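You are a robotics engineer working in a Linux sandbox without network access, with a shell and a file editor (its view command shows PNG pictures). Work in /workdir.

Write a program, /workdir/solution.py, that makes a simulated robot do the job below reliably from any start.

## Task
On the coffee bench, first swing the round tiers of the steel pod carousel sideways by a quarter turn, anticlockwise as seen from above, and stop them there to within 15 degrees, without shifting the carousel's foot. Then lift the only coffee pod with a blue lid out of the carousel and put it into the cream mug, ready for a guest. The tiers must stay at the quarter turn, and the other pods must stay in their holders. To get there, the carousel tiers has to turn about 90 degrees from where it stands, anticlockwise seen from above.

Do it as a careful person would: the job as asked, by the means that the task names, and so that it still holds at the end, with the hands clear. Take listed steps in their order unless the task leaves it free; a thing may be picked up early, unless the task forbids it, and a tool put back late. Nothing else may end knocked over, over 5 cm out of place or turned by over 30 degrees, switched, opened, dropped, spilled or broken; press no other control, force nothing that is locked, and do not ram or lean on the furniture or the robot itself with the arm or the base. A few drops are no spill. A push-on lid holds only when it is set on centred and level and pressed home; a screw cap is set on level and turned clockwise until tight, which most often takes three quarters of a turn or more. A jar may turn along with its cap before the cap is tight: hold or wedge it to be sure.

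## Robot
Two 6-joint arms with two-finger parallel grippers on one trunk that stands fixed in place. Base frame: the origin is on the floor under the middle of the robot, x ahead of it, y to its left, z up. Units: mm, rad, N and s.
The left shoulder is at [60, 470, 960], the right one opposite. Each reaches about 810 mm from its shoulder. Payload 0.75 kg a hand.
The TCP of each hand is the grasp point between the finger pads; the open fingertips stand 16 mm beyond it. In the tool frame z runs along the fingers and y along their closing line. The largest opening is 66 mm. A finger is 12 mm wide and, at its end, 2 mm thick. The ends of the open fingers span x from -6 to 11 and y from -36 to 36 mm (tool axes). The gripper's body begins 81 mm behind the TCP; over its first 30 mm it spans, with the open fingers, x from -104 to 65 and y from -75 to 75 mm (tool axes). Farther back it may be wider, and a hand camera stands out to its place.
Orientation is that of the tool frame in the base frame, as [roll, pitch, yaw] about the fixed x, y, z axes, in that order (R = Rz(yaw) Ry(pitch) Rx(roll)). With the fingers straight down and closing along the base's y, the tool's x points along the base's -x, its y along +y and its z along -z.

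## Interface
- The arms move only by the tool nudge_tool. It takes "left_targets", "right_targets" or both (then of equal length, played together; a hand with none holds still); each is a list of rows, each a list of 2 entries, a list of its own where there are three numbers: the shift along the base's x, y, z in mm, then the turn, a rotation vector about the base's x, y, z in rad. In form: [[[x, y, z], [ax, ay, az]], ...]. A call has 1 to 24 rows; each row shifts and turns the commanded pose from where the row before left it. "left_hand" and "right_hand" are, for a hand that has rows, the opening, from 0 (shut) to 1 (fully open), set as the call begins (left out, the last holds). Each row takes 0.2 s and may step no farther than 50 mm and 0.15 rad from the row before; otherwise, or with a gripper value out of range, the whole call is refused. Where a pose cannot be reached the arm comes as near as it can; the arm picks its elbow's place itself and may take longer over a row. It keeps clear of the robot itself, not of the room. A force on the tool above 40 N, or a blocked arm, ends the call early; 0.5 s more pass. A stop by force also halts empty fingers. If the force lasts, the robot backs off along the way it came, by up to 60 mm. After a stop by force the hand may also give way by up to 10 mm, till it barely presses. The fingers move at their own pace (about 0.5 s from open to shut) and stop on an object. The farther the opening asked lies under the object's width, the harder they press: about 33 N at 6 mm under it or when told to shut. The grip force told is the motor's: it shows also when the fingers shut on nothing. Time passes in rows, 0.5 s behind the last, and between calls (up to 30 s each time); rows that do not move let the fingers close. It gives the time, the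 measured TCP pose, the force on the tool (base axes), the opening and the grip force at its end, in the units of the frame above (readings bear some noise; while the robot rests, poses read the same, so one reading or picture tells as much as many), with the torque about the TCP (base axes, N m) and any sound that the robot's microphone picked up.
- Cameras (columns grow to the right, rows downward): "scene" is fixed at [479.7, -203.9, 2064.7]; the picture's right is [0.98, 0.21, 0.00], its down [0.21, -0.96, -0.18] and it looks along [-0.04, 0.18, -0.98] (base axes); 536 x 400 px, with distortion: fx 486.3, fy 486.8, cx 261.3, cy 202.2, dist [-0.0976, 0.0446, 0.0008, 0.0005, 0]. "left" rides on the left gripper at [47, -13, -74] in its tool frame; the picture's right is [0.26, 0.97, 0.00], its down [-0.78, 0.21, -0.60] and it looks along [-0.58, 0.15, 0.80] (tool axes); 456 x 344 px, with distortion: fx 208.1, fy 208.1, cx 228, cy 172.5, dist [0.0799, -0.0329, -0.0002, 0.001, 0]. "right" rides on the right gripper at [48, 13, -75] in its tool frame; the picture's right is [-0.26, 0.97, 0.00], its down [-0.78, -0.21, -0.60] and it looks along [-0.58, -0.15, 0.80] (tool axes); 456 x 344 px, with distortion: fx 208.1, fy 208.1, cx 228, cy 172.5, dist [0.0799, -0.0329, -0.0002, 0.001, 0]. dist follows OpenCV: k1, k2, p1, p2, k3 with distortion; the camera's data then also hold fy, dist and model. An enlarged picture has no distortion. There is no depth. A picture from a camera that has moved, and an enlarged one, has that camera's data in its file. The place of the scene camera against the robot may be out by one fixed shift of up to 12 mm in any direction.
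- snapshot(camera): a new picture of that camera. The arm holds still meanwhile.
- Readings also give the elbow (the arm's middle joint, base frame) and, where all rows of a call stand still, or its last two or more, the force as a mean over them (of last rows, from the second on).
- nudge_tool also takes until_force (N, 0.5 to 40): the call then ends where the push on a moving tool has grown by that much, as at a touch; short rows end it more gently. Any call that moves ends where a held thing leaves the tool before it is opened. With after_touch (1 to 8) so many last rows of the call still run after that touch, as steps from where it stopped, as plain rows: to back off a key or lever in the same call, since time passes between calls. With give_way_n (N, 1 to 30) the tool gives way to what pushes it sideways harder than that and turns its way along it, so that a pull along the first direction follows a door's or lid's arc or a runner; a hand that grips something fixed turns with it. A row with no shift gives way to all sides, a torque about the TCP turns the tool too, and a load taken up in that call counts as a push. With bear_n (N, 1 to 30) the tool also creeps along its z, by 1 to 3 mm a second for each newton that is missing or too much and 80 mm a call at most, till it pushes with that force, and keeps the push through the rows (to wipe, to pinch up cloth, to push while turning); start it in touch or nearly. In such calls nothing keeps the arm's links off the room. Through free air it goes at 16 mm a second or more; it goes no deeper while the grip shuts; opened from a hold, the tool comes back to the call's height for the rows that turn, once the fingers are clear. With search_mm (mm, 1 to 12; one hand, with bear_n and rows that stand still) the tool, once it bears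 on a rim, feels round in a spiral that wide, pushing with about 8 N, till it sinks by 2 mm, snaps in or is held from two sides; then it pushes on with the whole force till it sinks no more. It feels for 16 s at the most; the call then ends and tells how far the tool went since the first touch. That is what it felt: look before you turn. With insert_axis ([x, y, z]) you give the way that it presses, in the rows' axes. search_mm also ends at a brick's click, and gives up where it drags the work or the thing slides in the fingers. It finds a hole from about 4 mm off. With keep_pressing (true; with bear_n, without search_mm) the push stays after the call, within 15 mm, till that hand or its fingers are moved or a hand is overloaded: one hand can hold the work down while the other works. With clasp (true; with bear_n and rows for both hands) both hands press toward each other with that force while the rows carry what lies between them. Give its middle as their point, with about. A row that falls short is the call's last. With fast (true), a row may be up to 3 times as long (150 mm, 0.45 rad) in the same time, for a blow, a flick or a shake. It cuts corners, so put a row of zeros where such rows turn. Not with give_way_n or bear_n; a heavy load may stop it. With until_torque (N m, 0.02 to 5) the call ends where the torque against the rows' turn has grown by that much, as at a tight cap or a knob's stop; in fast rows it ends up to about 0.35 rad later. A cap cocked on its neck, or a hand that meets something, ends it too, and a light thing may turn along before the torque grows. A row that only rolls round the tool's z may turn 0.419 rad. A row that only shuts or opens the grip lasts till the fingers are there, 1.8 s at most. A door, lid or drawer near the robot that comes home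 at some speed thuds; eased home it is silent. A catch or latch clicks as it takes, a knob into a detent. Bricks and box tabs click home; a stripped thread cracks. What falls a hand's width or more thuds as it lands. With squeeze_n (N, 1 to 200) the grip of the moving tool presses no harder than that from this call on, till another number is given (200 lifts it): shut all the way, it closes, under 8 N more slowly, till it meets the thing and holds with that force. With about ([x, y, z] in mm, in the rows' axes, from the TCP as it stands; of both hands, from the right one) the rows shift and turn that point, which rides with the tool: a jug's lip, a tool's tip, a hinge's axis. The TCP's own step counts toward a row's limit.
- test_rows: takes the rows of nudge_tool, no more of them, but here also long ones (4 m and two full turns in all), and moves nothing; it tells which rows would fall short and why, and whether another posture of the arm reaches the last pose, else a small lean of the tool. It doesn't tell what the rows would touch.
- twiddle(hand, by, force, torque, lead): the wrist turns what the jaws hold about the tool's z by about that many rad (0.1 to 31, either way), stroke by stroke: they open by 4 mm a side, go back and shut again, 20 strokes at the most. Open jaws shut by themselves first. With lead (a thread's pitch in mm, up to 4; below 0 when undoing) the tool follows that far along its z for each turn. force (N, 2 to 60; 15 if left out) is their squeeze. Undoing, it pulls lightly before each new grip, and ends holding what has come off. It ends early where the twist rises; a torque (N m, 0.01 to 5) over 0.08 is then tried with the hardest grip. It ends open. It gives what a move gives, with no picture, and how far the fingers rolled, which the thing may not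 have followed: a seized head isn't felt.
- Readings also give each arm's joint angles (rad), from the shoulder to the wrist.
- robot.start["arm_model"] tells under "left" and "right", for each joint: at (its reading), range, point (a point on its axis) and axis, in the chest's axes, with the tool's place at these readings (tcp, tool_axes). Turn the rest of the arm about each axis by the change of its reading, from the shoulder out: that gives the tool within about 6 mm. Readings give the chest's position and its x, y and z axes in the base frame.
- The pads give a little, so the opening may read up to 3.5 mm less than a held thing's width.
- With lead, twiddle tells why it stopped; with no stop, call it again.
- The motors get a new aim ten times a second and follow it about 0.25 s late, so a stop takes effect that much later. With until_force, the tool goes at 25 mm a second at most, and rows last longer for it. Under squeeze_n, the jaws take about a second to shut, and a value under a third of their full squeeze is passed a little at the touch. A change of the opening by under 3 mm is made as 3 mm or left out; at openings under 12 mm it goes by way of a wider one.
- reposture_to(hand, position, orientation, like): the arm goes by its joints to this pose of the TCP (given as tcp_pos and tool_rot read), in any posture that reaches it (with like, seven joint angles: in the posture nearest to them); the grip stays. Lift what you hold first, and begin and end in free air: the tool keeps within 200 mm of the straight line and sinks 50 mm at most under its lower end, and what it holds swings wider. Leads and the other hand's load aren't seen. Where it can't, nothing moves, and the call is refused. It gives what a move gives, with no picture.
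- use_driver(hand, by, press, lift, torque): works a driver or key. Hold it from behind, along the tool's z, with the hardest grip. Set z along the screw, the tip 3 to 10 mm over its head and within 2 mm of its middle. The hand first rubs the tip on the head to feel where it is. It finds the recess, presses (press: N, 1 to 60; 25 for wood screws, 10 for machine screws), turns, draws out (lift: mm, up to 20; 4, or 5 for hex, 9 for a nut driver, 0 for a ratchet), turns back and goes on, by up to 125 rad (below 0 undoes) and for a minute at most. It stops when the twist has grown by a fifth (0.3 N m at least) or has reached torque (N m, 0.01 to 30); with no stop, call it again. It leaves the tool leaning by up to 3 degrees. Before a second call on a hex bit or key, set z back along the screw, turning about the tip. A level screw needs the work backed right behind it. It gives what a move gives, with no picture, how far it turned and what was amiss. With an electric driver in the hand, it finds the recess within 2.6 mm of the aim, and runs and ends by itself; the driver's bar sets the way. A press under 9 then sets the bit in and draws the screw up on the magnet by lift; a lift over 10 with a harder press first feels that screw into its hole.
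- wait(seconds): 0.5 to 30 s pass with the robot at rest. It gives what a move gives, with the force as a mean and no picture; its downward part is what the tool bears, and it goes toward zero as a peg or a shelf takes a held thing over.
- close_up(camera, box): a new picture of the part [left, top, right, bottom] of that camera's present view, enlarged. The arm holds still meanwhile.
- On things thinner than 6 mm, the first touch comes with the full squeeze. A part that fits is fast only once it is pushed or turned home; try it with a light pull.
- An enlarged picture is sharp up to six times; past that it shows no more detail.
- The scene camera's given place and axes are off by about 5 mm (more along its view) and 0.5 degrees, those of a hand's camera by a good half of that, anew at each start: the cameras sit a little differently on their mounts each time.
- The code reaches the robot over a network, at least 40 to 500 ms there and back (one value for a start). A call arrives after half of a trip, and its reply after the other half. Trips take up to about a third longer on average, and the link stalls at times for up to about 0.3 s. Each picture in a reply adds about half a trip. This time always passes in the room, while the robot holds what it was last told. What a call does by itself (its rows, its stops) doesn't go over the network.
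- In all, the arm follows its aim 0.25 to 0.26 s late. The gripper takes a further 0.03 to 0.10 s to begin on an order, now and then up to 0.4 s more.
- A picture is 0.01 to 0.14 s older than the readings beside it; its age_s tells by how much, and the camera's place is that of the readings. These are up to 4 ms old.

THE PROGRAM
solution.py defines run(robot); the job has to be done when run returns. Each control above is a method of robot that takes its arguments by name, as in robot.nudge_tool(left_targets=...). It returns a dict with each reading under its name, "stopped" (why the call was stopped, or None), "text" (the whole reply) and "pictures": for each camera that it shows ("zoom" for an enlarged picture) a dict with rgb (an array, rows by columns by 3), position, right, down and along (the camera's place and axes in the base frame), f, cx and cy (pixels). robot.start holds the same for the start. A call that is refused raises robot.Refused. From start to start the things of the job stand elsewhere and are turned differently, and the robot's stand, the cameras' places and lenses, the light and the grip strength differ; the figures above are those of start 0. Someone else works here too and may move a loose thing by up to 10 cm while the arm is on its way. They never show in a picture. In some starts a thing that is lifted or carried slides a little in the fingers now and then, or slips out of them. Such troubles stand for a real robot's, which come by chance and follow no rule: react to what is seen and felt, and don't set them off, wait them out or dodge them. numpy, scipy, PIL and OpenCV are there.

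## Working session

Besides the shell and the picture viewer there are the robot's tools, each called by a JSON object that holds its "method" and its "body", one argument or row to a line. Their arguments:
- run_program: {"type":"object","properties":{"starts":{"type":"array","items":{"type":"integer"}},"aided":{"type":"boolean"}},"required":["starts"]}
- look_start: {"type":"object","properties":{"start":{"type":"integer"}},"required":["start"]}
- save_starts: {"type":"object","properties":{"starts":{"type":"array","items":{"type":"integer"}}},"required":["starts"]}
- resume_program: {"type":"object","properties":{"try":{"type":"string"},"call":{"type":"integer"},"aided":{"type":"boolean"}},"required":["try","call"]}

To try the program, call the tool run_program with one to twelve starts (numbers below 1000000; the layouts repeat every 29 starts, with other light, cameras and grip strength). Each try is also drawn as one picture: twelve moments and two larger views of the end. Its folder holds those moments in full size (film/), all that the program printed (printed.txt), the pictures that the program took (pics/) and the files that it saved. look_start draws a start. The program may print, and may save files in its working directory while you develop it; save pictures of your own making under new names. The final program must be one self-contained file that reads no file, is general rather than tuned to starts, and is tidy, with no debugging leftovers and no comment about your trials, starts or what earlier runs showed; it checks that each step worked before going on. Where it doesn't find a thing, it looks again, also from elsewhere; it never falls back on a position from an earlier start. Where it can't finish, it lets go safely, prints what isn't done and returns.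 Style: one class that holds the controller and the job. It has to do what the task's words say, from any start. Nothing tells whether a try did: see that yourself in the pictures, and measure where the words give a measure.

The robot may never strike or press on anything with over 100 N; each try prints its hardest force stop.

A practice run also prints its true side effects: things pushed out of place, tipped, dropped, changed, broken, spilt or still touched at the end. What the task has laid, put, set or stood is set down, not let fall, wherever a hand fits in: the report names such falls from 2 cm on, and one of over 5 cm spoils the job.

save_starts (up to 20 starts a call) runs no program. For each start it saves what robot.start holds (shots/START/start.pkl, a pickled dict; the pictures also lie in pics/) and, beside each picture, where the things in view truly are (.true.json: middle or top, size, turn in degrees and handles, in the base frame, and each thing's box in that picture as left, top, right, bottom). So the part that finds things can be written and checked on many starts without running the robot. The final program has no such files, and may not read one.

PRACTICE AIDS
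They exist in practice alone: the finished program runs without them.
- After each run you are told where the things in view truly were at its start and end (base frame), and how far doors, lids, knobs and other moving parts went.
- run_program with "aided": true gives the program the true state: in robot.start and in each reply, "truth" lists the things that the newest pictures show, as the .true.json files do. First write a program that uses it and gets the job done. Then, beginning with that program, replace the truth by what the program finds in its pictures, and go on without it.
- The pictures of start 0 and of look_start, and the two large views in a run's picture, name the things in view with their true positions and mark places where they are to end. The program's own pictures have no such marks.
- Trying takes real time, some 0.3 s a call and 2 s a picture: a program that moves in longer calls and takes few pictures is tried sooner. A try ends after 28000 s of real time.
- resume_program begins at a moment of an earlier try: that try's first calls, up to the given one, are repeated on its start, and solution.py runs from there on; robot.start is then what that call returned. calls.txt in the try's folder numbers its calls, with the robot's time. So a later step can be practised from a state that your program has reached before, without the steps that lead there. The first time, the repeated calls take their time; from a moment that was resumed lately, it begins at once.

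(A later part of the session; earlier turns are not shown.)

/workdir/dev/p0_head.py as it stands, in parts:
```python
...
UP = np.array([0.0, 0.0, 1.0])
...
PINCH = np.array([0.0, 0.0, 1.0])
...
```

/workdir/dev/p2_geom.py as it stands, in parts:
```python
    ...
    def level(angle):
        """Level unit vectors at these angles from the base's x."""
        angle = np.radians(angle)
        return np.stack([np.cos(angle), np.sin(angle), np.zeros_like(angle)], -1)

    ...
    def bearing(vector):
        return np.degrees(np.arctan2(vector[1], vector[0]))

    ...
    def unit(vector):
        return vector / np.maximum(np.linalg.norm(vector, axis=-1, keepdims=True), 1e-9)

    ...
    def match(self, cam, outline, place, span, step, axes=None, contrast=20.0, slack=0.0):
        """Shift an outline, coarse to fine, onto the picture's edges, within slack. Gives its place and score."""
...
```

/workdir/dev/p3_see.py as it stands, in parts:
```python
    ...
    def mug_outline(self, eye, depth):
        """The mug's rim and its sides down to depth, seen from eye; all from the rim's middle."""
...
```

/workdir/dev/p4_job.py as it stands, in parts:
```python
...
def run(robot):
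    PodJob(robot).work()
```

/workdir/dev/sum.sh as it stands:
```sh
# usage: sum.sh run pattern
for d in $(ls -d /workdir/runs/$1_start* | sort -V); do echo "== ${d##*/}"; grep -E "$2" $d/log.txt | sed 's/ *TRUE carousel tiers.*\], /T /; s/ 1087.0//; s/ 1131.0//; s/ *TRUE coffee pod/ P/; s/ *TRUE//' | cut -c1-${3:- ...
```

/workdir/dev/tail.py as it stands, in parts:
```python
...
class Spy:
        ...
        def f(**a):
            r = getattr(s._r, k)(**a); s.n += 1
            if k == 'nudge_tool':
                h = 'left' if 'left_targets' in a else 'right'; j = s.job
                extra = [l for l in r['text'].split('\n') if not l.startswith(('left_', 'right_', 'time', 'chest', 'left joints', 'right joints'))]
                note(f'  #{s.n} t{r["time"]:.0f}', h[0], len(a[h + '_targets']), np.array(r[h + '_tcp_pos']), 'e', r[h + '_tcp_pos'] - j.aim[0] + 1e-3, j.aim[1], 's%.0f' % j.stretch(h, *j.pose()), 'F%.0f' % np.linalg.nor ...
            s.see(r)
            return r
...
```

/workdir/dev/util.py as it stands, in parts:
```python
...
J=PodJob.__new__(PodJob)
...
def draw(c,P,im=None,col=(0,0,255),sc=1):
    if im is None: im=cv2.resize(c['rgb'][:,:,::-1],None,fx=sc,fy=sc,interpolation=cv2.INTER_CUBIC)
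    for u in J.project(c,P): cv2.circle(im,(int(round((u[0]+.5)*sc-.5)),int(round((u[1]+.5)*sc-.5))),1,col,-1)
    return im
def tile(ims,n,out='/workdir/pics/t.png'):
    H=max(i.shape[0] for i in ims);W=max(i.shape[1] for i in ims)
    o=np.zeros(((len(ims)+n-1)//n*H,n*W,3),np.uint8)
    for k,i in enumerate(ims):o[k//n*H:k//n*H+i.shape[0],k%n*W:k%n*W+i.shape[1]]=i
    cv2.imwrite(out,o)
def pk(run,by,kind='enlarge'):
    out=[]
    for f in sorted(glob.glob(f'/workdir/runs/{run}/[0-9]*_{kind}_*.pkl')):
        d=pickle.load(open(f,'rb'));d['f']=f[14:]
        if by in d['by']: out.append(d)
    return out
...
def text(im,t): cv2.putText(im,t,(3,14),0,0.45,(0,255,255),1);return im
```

```bash
cd /workdir && sed -n '/STEP gauge/,/STEP release/p' runs/016_start6776/log.txt | grep -vE "fit_label|find_label" | sed 's/ *TRUE coffee pod /P/; s/stops so far.*//; s/stopped in.*/STOP/' | tr '\n' '~' | sed 's/~P/ P/g' | tr '~' '\n' | cut -c1-150 | grep -E "sight|STEP|P\(|mug" | tail -27
cat > /tmp/a.py <<'E'
import sys;sys.path.insert(0,'dev')
from util import *
ims=[]
L=[d for d in pk(f'016_start6776','sight_mug') if 'calibrate_mount' not in d['by']]
for d,span in zip(L[1:],(14,10,10)):
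    cam=d['cam'];guess=d['args'][0]
    seen = J.match(cam, J.mug_outline(cam["position"] - guess, 40), guess, span, span / 8, contrast=10,slack=.8)[0]
    im=draw(cam,seen+J.mug_outline(cam['position']-seen,40)[:,0],sc=1)
    ims.append(text(im,d['f'][4:22]))
tile(ims,3)
E
python3 /tmp/a.py
```

```text
STEP deliver 70 [-7.7 -11.1 -3.0]
  #113 t169 l 10 [440.9 -81.4 1118.4] e [-2.7 -1.1 -4.0] h-54/t70/r0 s543 F18 w47.8/9  P([446.0, -79.0, 1097.0], 1) P([445.0, -79.0, 1097.0], 1) P([44
#115 find_mug -> [504.5 -142.8 1025.0] 0.56
  #116 t172 l 7 [496.4 -153.2 1082.3] e [-0.1 -0.1 -4.1] h-54/t70/r-0 s529 F31 w47.8/9  P([501.0, -151.0, 1061.0], 2)
  #117 t174 l 6 [497.1 -151.9 1067.3] e [0.6 1.2 11.9] h-54/t70/r0 s599 F29 w47.6/10  P([503.0, -150.0, 1046.0], 5)
      TRUE mug ([495.0, -136.0, 978.0], 0)
  #118 t176 l 4 [497.4 -152.2 1043.6] e [0.9 0.9 -11.8] h-54/t70/r0 s592 F14 w47.3/9  P([507.0, -158.0, 1023.0], 31)
      TRUE mug ([501.0, -145.0, 986.0], 12)
  #119 t178 l 4 [497.2 -153.8 1065.5] e [0.7 -0.7 10.1] h-54/t70/r-0 s590 F14 w47.1/9  P([501.0, -151.0, 1045.0], 1)
      TRUE mug ([496.0, -136.0, 977.0], 0)
  #120 t179 l 4 [496.2 -153.7 1051.3] e [-0.3 -0.6 -4.1] h-54/t70/r0 s593 F24 w47.1/8  P([500.0, -150.0, 1031.0], 0)
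#121 sight_mug -> False 0.18 change [3.6 -12.6 0.5] err [7.9 -26.0 -0.4]
  #122 t182 l 6 [496.6 -154.3 1085.3] e [0.1 -1.2 -6.1] h-54/t70/r0 s591 F30 w47.1/9  P([500.0, -151.0, 1065.0], 1)
  #123 t183 l 5 [489.8 -143.1 1077.6] e [46.2 -62.8 -44.8] h-54/t70/r0 s601 F32 w47.1/9 STOP P([493.0, -139.0, 1057.0], 1)
  #124 t186 l 9 [447.6 -84.4 1097.7] e [4.0 -4.1 -24.7] h-54/t70/r0 s590 F25 w46.8/10   P([454.0, -86.0, 1077.0], 18)
  #125 t188 l 5 [442.5 -81.5 1118.6] e [-1.1 -1.2 -3.8] h-54/t70/r0 s530 F8 w46.8/10   P([450.0, -84.0, 1098.0], 19) P([450.0, -84.0, 1099.0], 19)
#127 find_mug -> [505.0 -143.0 1025.0] 0.55
  #128 t191 l 7 [496.6 -152.3 1088.8] e [0.1 0.8 2.4] h-54/t70/r-0 s529 F32 w46.8/10   P([503.0, -155.0, 1068.0], 20)
  #129 t193 l 7 [497.6 -151.3 1065.4] e [1.1 1.8 10.0] h-54/t70/r0 s599 F13 w46.8/10   P([505.0, -154.0, 1045.0], 21)
  #130 t195 l 4 [498.0 -150.8 1046.5] e [1.5 2.3 -8.9] h-54/t70/r0 s591 F7 w46.0/11   P([508.0, -158.0, 1029.0], 40)
      TRUE mug ([501.0, -144.0, 986.0], 11)
  #131 t197 l 4 [496.4 -154.1 1051.6] e [-0.1 -1.0 -3.8] h-54/t70/r0 s590 F18 w46.0/9   P([506.0, -161.0, 1034.0], 40)
      TRUE mug ([499.0, -145.0, 986.0], 10)
#132 sight_mug -> False 0.15 change [-2.8 3.2 9.7] err [4.3 -11.8 2.5]
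  #133 t199 l 3 [496.5 -154.1 1044.6] e [-0.0 -1.0 2.2] h-54/t70/r0 s591 F38 w46.0/10   P([506.0, -161.0, 1027.0], 40)
      TRUE mug ([500.0, -146.0, 987.0], 12)
STEP release
```

View /workdir/pics/t.png

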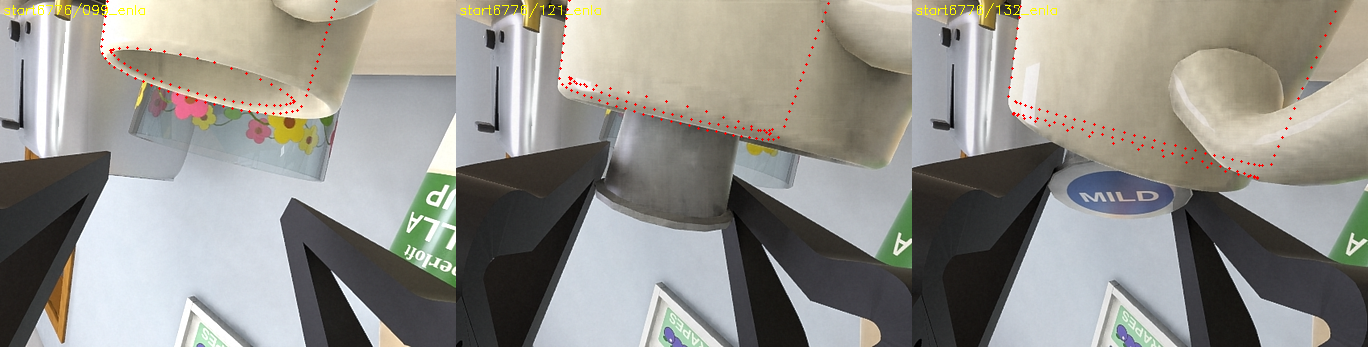

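```bash
cd /workdir && cat > /tmp/b.py <<'E'
import sys;sys.path.insert(0,'dev')
from util import *
from multiprocessing import Pool
cv2.setNumThreads(1)
def fit(d,span,depth,rolls,guess=None,slack=.8):
    cam=d['cam'];guess=d['args'][0] if guess is None else guess
    view=J.unit(guess-cam['position']);side=J.unit(np.cross(view,UP));axes=np.array([side,np.cross(side,view),depth*view])
    out=[]
    for r in rolls:
        R=Rotation.from_rotvec(np.radians(r)*view).as_matrix();seen=guess
        for reach,step in ((span,span/8),(2,1)):
            seen,score=J.match(cam,J.mug_outline(cam['position']-seen,40)@R.T,seen,reach,step,axes,10,slack)
        out.append((score,r,seen))
    return max(out,key=lambda x:x[0])
def job(run):
    L=[d for d in pk(run,'sight_mug') if 'calibrate_mount' not in d['by']]
    H=[d for d in L if d['width']<52]
    if not H: return ''
    E=[d for d in L if d['width']>52][-2:]
    h=H[0];T=h['T'];at,att=h['pose'];tl=np.degrees(np.arccos(-att.apply(UP)[2]))
    if tl<63 and run[9:]!='1612': return ''
    true=np.array(T['mug'][0])+[0,0,48]-T['coffee pod'][0]-[0,0,22]+at+att.apply(PINCH)
    hd=J.bearing(att.apply(UP));A=np.array([J.level(hd),J.level(hd+90),UP])
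    out=f'{run[:3]}/{run[9:]:5s} t{tl:.0f}'
    RR=(-3,-1.5,0,1.5,3)
    for d,span,depth,rolls in ((E[0],32,1,[0]),(E[1],14,.35,[0]),(E[1],14,1,RR),(E[1],14,.35,RR),(h,8,.5,RR)):
        sc,r,s=fit(d,span,depth,rolls,s if d is h else None)
        out+=' |%4.0f%3.0f%3.0f %.2f %4.1f'%(*(A@(s-true)),sc,r)
    return out+'\n'
runs=[f.split('/')[-1] for r in ('012','014','015','016') for f in sorted(glob.glob(f'/workdir/runs/{r}_*'))]
with Pool(2) as p: print(''.join(p.map(job,runs)))
E
time OMP_NUM_THREADS=1 python3 /tmp/b.py
```

```text
012/0     t78 |  -2 -6  1 0.53  0.0 |  -3 -2 -0 0.34  0.0 |  -2 -1 -0 0.36 -1.5 |  -3 -1 -0 0.36 -1.5 |  -2 -1 -1 0.28  0.0
012/19    t70 |   0  5 -3 0.65  0.0 |   5  3 -0 0.37  0.0 |   6  4 -0 0.38  0.0 |   5  3 -0 0.37  0.0 |   4  5 -0 0.15 -3.0
014/12    t66 |  -4 -7  0 0.64  0.0 |  -5 -2 -0 0.43  0.0 |  -6 -3 -0 0.44  1.5 |  -6 -3 -0 0.44  1.5 |  -3 -2  2 0.33 -1.5
015/1612  t54 |   2  4 -6 0.63  0.0 |   3  3 -3 0.49  0.0 |   0  1 -1 0.51 -1.5 |   3  2 -3 0.49 -1.5 |  -0  1 -0 0.34 -3.0
015/384   t65 |  -2  1 -0 0.58  0.0 |  -1 -2  1 0.45  0.0 |  -1 -2  1 0.45  0.0 |  -1 -2  1 0.45  0.0 |  -3 -1  4 0.36 -1.5
015/60    t66 |  -5 -3  4 0.59  0.0 |  -6 -1  4 0.51  0.0 |  -6 -1  4 0.51  0.0 |  -6 -1  4 0.51  0.0 |  -4 -2  3 0.34  0.0
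015/6776  t69 |   2  7 -4 0.62  0.0 |   2  1 -0 0.38  0.0 |  19 -4 -5 0.39 -3.0 |   2  1 -0 0.38  0.0 |  -1  1 -1 0.13  1.5
016/58    t73 |  -4 -4  5 0.54  0.0 |  -3 -0  2 0.36  0.0 |  -3 -0  2 0.36  0.0 |  -3 -0  2 0.36  0.0 |  -7 -4 11 0.20 -1.5
016/6776  t70 |  -1  3 -3 0.64  0.0 |   5 -3  1 0.38  0.0 |  15 -5 -2 0.40 -1.5 |  -5 -0  1 0.39 -1.5 |  -4 -0  8 0.13 -3.0

real	0m35.317s
user	0m53.898s
sys	0m7.201s
```

```bash
cd /workdir && ls dev && cat dev/mk.sh && cat dev/p0_head.py dev/p1_motion.py
```

```text
base.py
ed.py
jl.py
kin.py
mk.sh
p0_head.py
p1_motion.py
p2_geom.py
p3_see.py
p4_job.py
sum.sh
tail.py
tile.py
util.py
x_blind.py
x_turn.py
cd /workdir; cat dev/p[0-9]_*.py > solution.py; [ "$1" = final ] || cat dev/tail.py $1 >> solution.py; python3 -m py_compile solution.py
"""Turn the pod carousel by a quarter turn, then put the blue-lidded pod into the mug.

Lengths are in mm and angles in degrees, except joint angles and rotation vectors (rad).
Things are placed as the scene camera has them. Each hand's camera then tells the offset and
the lean by which that arm's readings differ from this.
"""
import cv2
import numpy as np
from scipy.optimize import least_squares
from scipy.spatial.transform import Rotation

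UP = np.array([0.0, 0.0, 1.0])
FLAT = np.eye(3)[:2]

# The things.
BENCH_Z = 930.0
TIER_Z = BENCH_Z + 157.0
TIER_RADIUS = 78.8
RAIL_HEIGHT = 20.0
RAIL_RADIUS = 82.4
POD_HEIGHT = 44.0
LABEL_RADIUS = 18.5
RIM_Z = BENCH_Z + 95.0
RIM_RADIUS = 37.9
RIM_ROUNDING = 1.7

# The job.
QUARTER_TURN = 90.0
HANDY_SECTOR = (143.0, 180.0)
POD_SQUEEZE = 10.0
LIFT = 38.0
RELEASE_HEIGHT = 20.0

# The robot; points of the hand are in the tool frame.
SIDE = {"left": 1, "right": -1}
ARM_JOINTS = [0, 1, 3]
REACH = 592.0
FULL_OPENING = 66.0
FINGERTIP = np.array([0.0, 0.0, 16.0])
FINGER_EDGE = np.array([13.2, -17.2, -12.0])
PINCH = np.array([0.0, 0.0, 1.0])
WRIST = np.array([0.0, 0.0, -200.0])
FINGER_POINTS = np.array([[0, side * y, z] for side in (-1, 1)
                          for y, z in ((35, 16), (33, 0), (44, 0), (35, -22), (52, -18), (12, -45))], float)
HAND_CORNERS = np.array([[x, side * y, z] for side in (-1, 1)
                         for x, y, z in ((0, 60, -40), (0, 75, -81), (0, 75, -111), (65, 30, -70))], float)


class PodJob:
    """The controller and the job."""

    class Trouble(Exception):
        """A step did not work out."""

    def __init__(self, robot):
        self.robot = robot
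        self.reading = robot.start
        self.chest = np.array(robot.start["chest position"], float)
        self.models = robot.start["arm_model"]
        self.lead = {arm: np.zeros(3) for arm in SIDE}
        self.lean = {arm: Rotation.identity() for arm in SIDE}
        self.offset = {arm: np.zeros(3) for arm in SIDE}
        self.mount = {}
        self.arm = "left"
        self.aim = self.pose()
        self.holding = False
        self.hub = None
        self.rim = None

    # ------------------------------------------------------------------ arm control

    def read(self, name):
        return np.array(self.reading[f"{self.arm}_{name}"], float)

    def pose(self):
        """Place and attitude of the tool, the attitude corrected by what its camera showed."""
        return self.read("tcp_pos"), self.lean[self.arm] * Rotation.from_euler("xyz", self.read("tool_rot"))

    @staticmethod
    def attitude(heading, tilt):
        """Fingers raised from straight down by tilt, toward heading; they close along a level line."""
        return Rotation.from_euler("yz", [180 - tilt, heading], degrees=True)

    def shoulder(self, arm):
        return self.chest + self.models[arm]["point"][1]

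    def stretch(self, arm, place, attitude):
        """Distance from the shoulder to the wrist."""
        return np.linalg.norm(place + (self.lean[arm].inv() * attitude).apply(WRIST) - self.shoulder(arm))

    def forearm(self, joints):
        """Place of the wrist, turn of the forearm and the wrist's Jacobian at these arm joint angles."""
        model = self.models[self.arm]
        axes = self.unit(np.array(model["axis"])[ARM_JOINTS])
        points = np.array(model["point"])[ARM_JOINTS] + self.chest
        swings = Rotation.from_rotvec(axes * (joints - np.array(model["at"])[ARM_JOINTS])[:, None]).as_matrix()
        turn, shift = np.eye(3), np.zeros(3)
        for i, swing in enumerate(swings):
            moved = turn @ (points[i] - swing @ points[i])
            axes[i], points[i] = turn @ axes[i], turn @ points[i] + shift
            turn, shift = turn @ swing, shift + moved
        wrist = turn @ (self.chest + model["tcp"] + WRIST @ model["tool_axes"]) + shift
        return wrist, Rotation.from_matrix(turn), np.cross(axes, wrist - points).T

    def arm_joints(self, place, attitude):
        """Shoulder and elbow angles for this pose of the tool."""
        if self.stretch(self.arm, place, attitude) > REACH + 10:
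            raise self.Trouble(f"the {self.arm} arm cannot reach {np.round(place)}")
        goal = place + (self.lean[self.arm].inv() * attitude).apply(WRIST)
        joints = self.read("joint angles")[ARM_JOINTS]
        for _ in range(30):
            wrist, _, jacobian = self.forearm(joints)
            if np.linalg.norm(goal - wrist) < 0.01:
                break
            step = np.linalg.solve(jacobian.T @ jacobian + 25 * np.eye(3), jacobian.T @ (goal - wrist))
            joints += np.clip(step, -0.25, 0.25)
            joints[2] = max(joints[2], 0.15)
        return joints

    def command(self, place, attitude, joints, lead):
        """The pose to ask for so that each arm joint is aimed ahead by its lead."""
        (wrist, turn, _), (led_wrist, led_turn, _) = self.forearm(joints), self.forearm(joints + lead)
        swing = led_turn * turn.inv()
        return led_wrist + swing.apply(place - wrist), swing * self.lean[self.arm].inv() * attitude

    def send(self, rows, **options):
        """Play the rows. Tells whether all of them ran."""
        for first in range(0, len(rows), 24):
            self.reading = self.robot.nudge_tool(**{f"{self.arm}_targets": rows[first:first + 24]}, **options)
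            if self.holding and self.read("grip_width") < 30:
                self.holding = False
                raise self.Trouble("the pod slipped out of the fingers")
            if self.reading["stopped"] or "out of reach" in self.reading["text"]:
                self.aim = self.pose()
                return False
        return True

    def follow(self, poses):
        """Go through the poses, one a row. Joints are aimed ahead by the play that their friction causes."""
        anchor = self.arm_joints(*self.aim)
        lead = self.lead[self.arm]
        before = self.command(*self.aim, anchor, lead)
        rows = []
        for place, attitude in poses:
            joints = self.arm_joints(place, attitude)
            play = np.array([0.0015, 2.9e-5 * np.hypot(*(place - self.shoulder(self.arm))[:2]), 0.006])
            moving = np.abs(joints - anchor) > 0.002
            lead = np.where(moving, np.sign(joints - anchor) * play, lead)
            anchor = np.where(moving, joints, anchor)
            after = self.command(place, attitude, joints, lead)
            shift, swing = after[0] - before[0], (after[1] * before[1].inv()).as_rotvec()
            parts = 1 + int(max(np.linalg.norm(shift) / 49, np.linalg.norm(swing) / 0.14))
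            rows += [[(shift / parts).tolist(), (swing / parts).tolist()]] * parts
            before = after
        self.lead[self.arm], self.aim = lead, poses[-1]
        return self.send(rows)

    def glide(self, place, attitude, speed):
        """Move the aim along a straight line; speed in mm/s."""
        start, turned = self.aim
        swing = (attitude * turned.inv()).as_rotvec()
        length = max(np.linalg.norm(place - start), 250 * np.linalg.norm(swing))
        count = max(1, int(np.ceil(length / (0.2 * speed))))
        return self.follow([(start + (place - start) * t, Rotation.from_rotvec(swing * t) * turned)
                            for t in np.arange(1, count + 1) / count])

    def move(self, place, attitude=None, speed=100.0, within=8.0):
        """Move through free air, and correct until the readings agree."""
        attitude = self.aim[1] if attitude is None else attitude
        stops = 0
        for _ in range(4):
            self.aim = self.pose()
            stops += not self.glide(place, attitude, speed)
            miss = np.linalg.norm(self.pose()[0] - place)
            if miss <= within or stops == 2:
                break
            speed = np.clip(miss, 15, 50)
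        if miss > within + 8:
            raise self.Trouble(f"the {self.arm} hand did not get to {np.round(place)}")

    def set_opening(self, width, squeeze=200.0):
        self.send([[[0, 0, 0], [0, 0, 0]]], squeeze_n=squeeze, **{f"{self.arm}_hand": width / FULL_OPENING})

    def grip(self):
        self.set_opening(0, POD_SQUEEZE)
        self.reading = self.robot.wait(seconds=0.5)
        self.holding = 30 < self.read("grip_width") < 56
        if not self.holding:
            raise self.Trouble("the fingers missed the pod")

    def release(self):
        self.holding = False
        self.set_opening(57)
```

```bash
cd /workdir && cat dev/p4_job.py
```

```text
    # ------------------------------------------------------------------ planning

    def room(self, place, attitude):
        """Clearance of the hand from the bench, the mug, the carousel and the tall things that flank it."""
        corners = place + attitude.apply(HAND_CORNERS)
        x, y, z = (corners - self.hub).T
        gaps = [corners[:, 2] - BENCH_Z + 12,
                np.maximum(np.hypot(x, y) - RAIL_RADIUS - 5, z - RAIL_HEIGHT - 15),
                self.apart(place + attitude.apply(FINGER_POINTS), self.hub) - 3,
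                np.maximum(-135 - x, 125 - y), np.maximum(-x, y + 90)]
        if place[2] < RIM_Z:
            gaps.append(np.maximum(self.apart(corners, self.rim) - 80, corners[:, 2] - RIM_Z - 15))
        return np.concatenate(gaps).min()

    def plan_grip(self, arm, lid, tilt):
        """The attitude that best holds the pod at this place and just above it, and its margin (mm)."""
        options = []
        for heading in np.arange(-75, 76, 3.0):
            attitude = self.attitude(heading, tilt)
            slack = REACH - self.stretch(arm, lid + self.offset[arm] + LIFT * UP, attitude)
            options.append((min(slack, self.room(lid, attitude) - 12, 25 + slack / 100), heading))
        margin, heading = max(options)
        return self.attitude(heading, tilt), margin

    def plan_carry(self, lid, goal):
        """The arm and tilt with which to take the pod from lid to goal, if any. Steep is better."""
        options = []
        for arm in SIDE:
            for tilt in range(50, 83, 4):
                margin = min(self.plan_grip(arm, place, tilt)[1] for place in (lid, goal))
                if margin > 0:
                    options.append((min(margin, 20) - 0.4 * tilt - max(tilt - 70, 0), arm, tilt))
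        return max(options)[1:] if options else (None, None)

    def plan_resting_place(self):
        """The lid's place for a pod that stands on the bench, as handy for both arms as can be."""
        places = self.hub + 130 * self.level(np.arange(180, 221, 10.0)) + (BENCH_Z + POD_HEIGHT - TIER_Z) * UP
        return max(places, key=lambda place: min(self.apart(place, self.rim) - 100,
                                                 *(self.plan_grip(arm, place, 54)[1] for arm in SIDE)))

    # ------------------------------------------------------------------ getting about

    def approach(self, thing, back, up, attitude, **options):
        """Bring the pinch point to this far before and above a thing."""
        ahead = self.level(self.bearing(attitude.apply(UP)))
        self.move(thing + self.offset[self.arm] - back * ahead + up * UP - attitude.apply(PINCH), attitude, **options)

    def stand_back(self):
        """Wait in front of the bench, out of the scene camera's way."""
        side = SIDE[self.arm]
        place = self.hub + [-240, 30 * side - 10, 85]
        if np.linalg.norm(self.pose()[0] - place) > 25:
            self.move(place, self.attitude(10 - 30 * side, 60), speed=150, within=15)

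    def use(self, arm):
        """Work with this arm from now on, if any. An arm that is not used waits before its shoulder."""
        last = self.arm
        for self.arm in SIDE:
            rest = self.shoulder(self.arm) + [200, 0, 220]
            if self.arm != arm and abs(self.pose()[0][1] - rest[1]) > 80:
                self.move(rest, self.attitude(0, 20), speed=200, within=25)
        self.arm = arm or last
        self.aim = self.pose()

    def get_ready(self, arm):
        """Bring this arm before the bench with its hand open."""
        if arm is None:
            raise self.Trouble("neither hand can get at the pod")
        self.use(arm)
        self.set_opening(FULL_OPENING)
        self.stand_back()

    # ------------------------------------------------------------------ turning the tiers

    def survey(self, lid):
        """Sight the lid from a safe distance, along a line that the carousel's pole leaves free."""
        attitudes = [self.attitude(12 - 28 * SIDE[self.arm], tilt) for tilt in range(58, 79, 4)]
        for side in (197, 207, 187, 222):
            place = lid + 230 * self.level(side) + 85 * self.level(12 - 28 * SIDE[self.arm]) + 62 * UP
            handy = [attitude for attitude in attitudes if self.stretch(self.arm, place, attitude) < REACH - 5]
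            if handy and abs(self.wrap(side - self.bearing(self.hub - lid))) > 26:
                self.move(place, handy[0])
                if self.sight_lid(lid):
                    return True
        return False

    def stroke_pose(self, arm, angle, height):
        """Tool pose that holds one edge of the shut fingers this high over the top rail."""
        side = SIDE[arm]
        touch = self.hub + self.offset[arm] + RAIL_RADIUS * self.level(angle) + (RAIL_HEIGHT + height) * UP
        attitude = self.attitude(10 - 30 * side, 70) * Rotation.from_euler("z", 20 * side, degrees=True)
        return touch - attitude.apply(FINGER_EDGE * [1, side, 1]), attitude

    def plan_stroke(self, lid, turn):
        """First angle and sweep of a stroke at the front that makes as much of the turn as the pod leaves room for."""
        blocked = 174
        for angle in range(176, 240, 2):
            place, attitude = self.stroke_pose(self.arm, angle, 0)
            if self.apart(place + attitude.apply(FINGERTIP), lid + self.offset[self.arm]) < 40:
                blocked = angle
        end = max(224, blocked + 16)
        sweep = np.sign(turn) * min(abs(turn), end - blocked - 2)
        return end - max(sweep, 0), sweep

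    def stroke(self, first, sweep, height):
        """Brush along the top rail: lightly enough to take the tiers along, but not the foot."""
        self.set_opening(0)
        self.stand_back()
        self.move(*self.stroke_pose(self.arm, first, 35))
        self.move(*self.stroke_pose(self.arm, first, height + 15), speed=30, within=4)
        self.aim = self.pose()
        self.glide(*self.stroke_pose(self.arm, first, height), speed=18)
        angles = first + np.linspace(0, sweep, int(abs(sweep) / 2.2) + 2)[1:]
        self.follow([self.stroke_pose(self.arm, angle, height) for angle in angles])
        self.glide(self.aim[0] + 25 * UP, self.aim[1], speed=40)

    def restand_pod(self, lid, angle):
        """Stand the pod at this angle on the top tier."""
        place = self.hub + 50 * self.level(angle) + POD_HEIGHT * UP
        arm, tilt = self.plan_carry(lid, place)
        self.get_ready(arm)
        self.pick(lid, tilt)
        self.set_down(place, tilt, LIFT)

    def turn_tiers(self):
        """Stroke the tiers round, lower each time that they fail to follow.

        The print on the pod's lid shows their turn, also after someone has shifted the pod. A pod that
        would end outside the handy sector is brought there and stood further round on the tier.
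        """
        self.hub, lid, label = self.seek(self.find_carousel, "the carousel with the blue pod")
        self.rim = self.seek(self.find_mug, "the mug")
        arm = min(SIDE, key=lambda arm: self.stretch(arm, *self.stroke_pose(arm, 200, 25)))
        low, high = HANDY_SECTOR
        surveyed, to_go, height = None, QUARTER_TURN, -1.0
        for _ in range(40):
            angle = self.wrap(self.bearing(lid - self.hub) - 90) + 90
            if abs(to_go) < 5 and angle > low - 10:
                return
            wanted, sweep = np.clip(angle + to_go, low, high) - angle, 0.0
            if abs(wanted) < 4 or angle > high + 8:
                self.restand_pod(lid, np.clip((low + high) / 2 - to_go, low, high))
                surveyed, height = None, -1.0
            elif surveyed is None or self.apart(surveyed, self.hub) > 8:
                self.get_ready(arm)
                surveyed = self.hub if self.survey(lid) else None
            else:
                self.use(arm)
                first, sweep = self.plan_stroke(lid, wanted)
                self.stroke(first, sweep, height)
            self.stand_back()
            old_label = label
            self.hub, lid, label = self.seek(self.find_carousel, "the carousel with the blue pod")
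            if sweep:
                turn, likeness = self.print_turn(old_label, label)
                if likeness < 0.6:
                    turn = self.wrap(self.bearing(lid - self.hub) - angle)
                to_go -= turn
                height -= 3 * (turn / sweep < 0.5)
            if height < -22:
                break
        raise self.Trouble(f"the tiers do not follow the finger, {to_go:.0f} degrees are left")

    # ------------------------------------------------------------------ moving the pod

    def gauge_mug(self, tilt):
        """The arm's offset over the mug, measured while no pod blocks the hand camera's view."""
        attitude = self.plan_grip(self.arm, self.rim + RELEASE_HEIGHT * UP, tilt)[0]
        steeper = self.attitude(self.bearing(attitude.apply(UP)), min(tilt, 55))
        for back, up, turned, span in ((110, 65, steeper, 32), (25, 45, attitude, 14)):
            self.approach(self.rim, back, up, turned, within=6)
            if not self.sight_mug(span, 0.25):
                raise self.Trouble("the hand camera does not make out the mug")
        self.approach(self.rim, 70, 90, attitude)
        self.stand_back()
        return self.offset[self.arm]

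    def pick(self, lid, tilt):
        """Pinch the pod by its flange and lift it clear."""
        attitude = self.plan_grip(self.arm, lid, tilt)[0]
        steeper = self.attitude(self.bearing(attitude.apply(UP)), min(tilt, 64))
        for back, up, turned in ((95, 58, steeper), (35, max(38, tilt - 24), attitude)):
            for farther, higher in ((0, 0), (12, 16), (30, 0)):
                self.approach(lid, back + farther, up + higher, turned, within=6)
                if self.sight_lid(lid):
                    break
            else:
                raise self.Trouble("the hand camera does not make out the pod")
        self.approach(lid, 22, 16, attitude, speed=40, within=5)
        self.approach(lid, 0, 0, attitude, speed=20, within=2.5)
        self.grip()
        self.approach(lid, 0, LIFT, attitude, speed=40, within=6)
        self.approach(lid, 50, LIFT, attitude, speed=60)

    def carry_to_front(self, tilt):
        """Take the pod to over the free strip of bench before the carousel."""
        heading = 0.5 * self.bearing(self.aim[1].apply(UP)) + 5 - 15 * SIDE[self.arm]
        self.approach(self.hub + 130 * self.level(195), 0, POD_HEIGHT + 36, self.attitude(heading, tilt))

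    def set_down(self, place, tilt, height):
        """Stand the pod with its lid at this place, coming from and going back to this height over it."""
        attitude = self.plan_grip(self.arm, place, tilt)[0]
        self.approach(place, 10, height, attitude)
        self.approach(place, 0, 25, attitude, speed=60, within=5)
        self.glide(self.aim[0] - 35 * UP, attitude, speed=20)
        self.release()
        self.approach(place, 10, height, attitude, speed=50)

    def rest_on_bench(self, tilt):
        self.set_down(self.plan_resting_place(), min(tilt, 60), 120)

    def lower_into_mug(self, attitude, sure):
        """Let go of the pod in the mug's mouth. Unless sure of its place, only where the hand camera sees it."""
        self.approach(self.rim, 0, POD_HEIGHT + 20, attitude, speed=70, within=5)
        self.approach(self.rim, 0, POD_HEIGHT - 11, attitude, speed=25, within=5)
        if not self.sight_mug(10, 0.2) and not sure:
            self.approach(self.rim, 0, POD_HEIGHT + 25, attitude, speed=40)
            return False
        self.approach(self.rim, 0, RELEASE_HEIGHT, attitude, speed=20, within=3.5)
        self.release()
        self.approach(self.rim, 5, 55, attitude, speed=40)
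        self.approach(self.rim, 70, 90, attitude)
        return True

    def deliver(self, tilt, offset):
        """Put the held pod into the mug, following the mug if it is moved. Tells whether it could."""
        for attempt in range(3):
            self.offset[self.arm] = offset
            attitude, margin = self.plan_grip(self.arm, self.rim + RELEASE_HEIGHT * UP, tilt)
            if margin < -8:
                break
            self.approach(self.rim, 90, 100, attitude)
            rim = self.find_mug(self.look())
            if rim is None:
                self.stand_back()
                rim = self.find_mug(self.look())
            if rim is not None and self.apart(rim, self.rim) > 5:
                self.rim = rim
            elif self.lower_into_mug(attitude, sure=attempt > 0 and rim is not None):
                return True
        return False

    def serve_pod(self):
        """Move the pod on from wherever it stands, until it is seen in the mug."""
        trouble = "the pod does not get into the mug"
        for tries_left in range(6, -1, -1):
            self.rim = self.seek(self.find_mug, "the mug")
            lid = self.seek(self.find_pod, "the blue pod")
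            if self.apart(lid, self.rim) < RIM_RADIUS:
                return
            if not tries_left:
                raise self.Trouble(trouble)
            arm, tilt = self.plan_carry(lid, self.rim + RELEASE_HEIGHT * UP)
            direct = arm is not None
            if not direct:
                arm, tilt = self.plan_carry(lid, self.plan_resting_place())
            self.get_ready(arm)
            try:
                offset = self.gauge_mug(tilt) if direct else None
                self.pick(lid, tilt)
                self.carry_to_front(tilt)
                if not (direct and self.deliver(tilt, offset)):
                    self.rest_on_bench(tilt)
            except self.Trouble as error:
                trouble = str(error)
                print(f"Trying again: {trouble}")
                self.back_off()
            self.stand_back()

    def back_off(self):
        """Lift the hand out of whatever it was at, and stand a held pod on the bench."""
        if not self.holding and self.read("grip_width") > 30:
            self.set_opening(FULL_OPENING)
        place, attitude = self.pose()
        place += 40 * UP
        excess = max(self.stretch(self.arm, place, attitude) - REACH + 10, 0)
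        self.move(place - excess * self.unit(place - self.shoulder(self.arm)), attitude, speed=40)
        if self.holding:
            self.carry_to_front(60)
            self.rest_on_bench(60)

    def work(self):
        to_do = {"the quarter turn of the tiers": self.turn_tiers, "the blue pod into the mug": self.serve_pod}
        try:
            for name, step in list(to_do.items()):
                step()
                del to_do[name]
        except (self.Trouble, self.robot.Refused) as trouble:
            print(f"Not done: {' and '.join(to_do)} ({trouble})")
            try:
                self.back_off()
            except (self.Trouble, self.robot.Refused) as trouble:
                print(f"The hand is not clear ({trouble})")


def run(robot):
    PodJob(robot).work()
```

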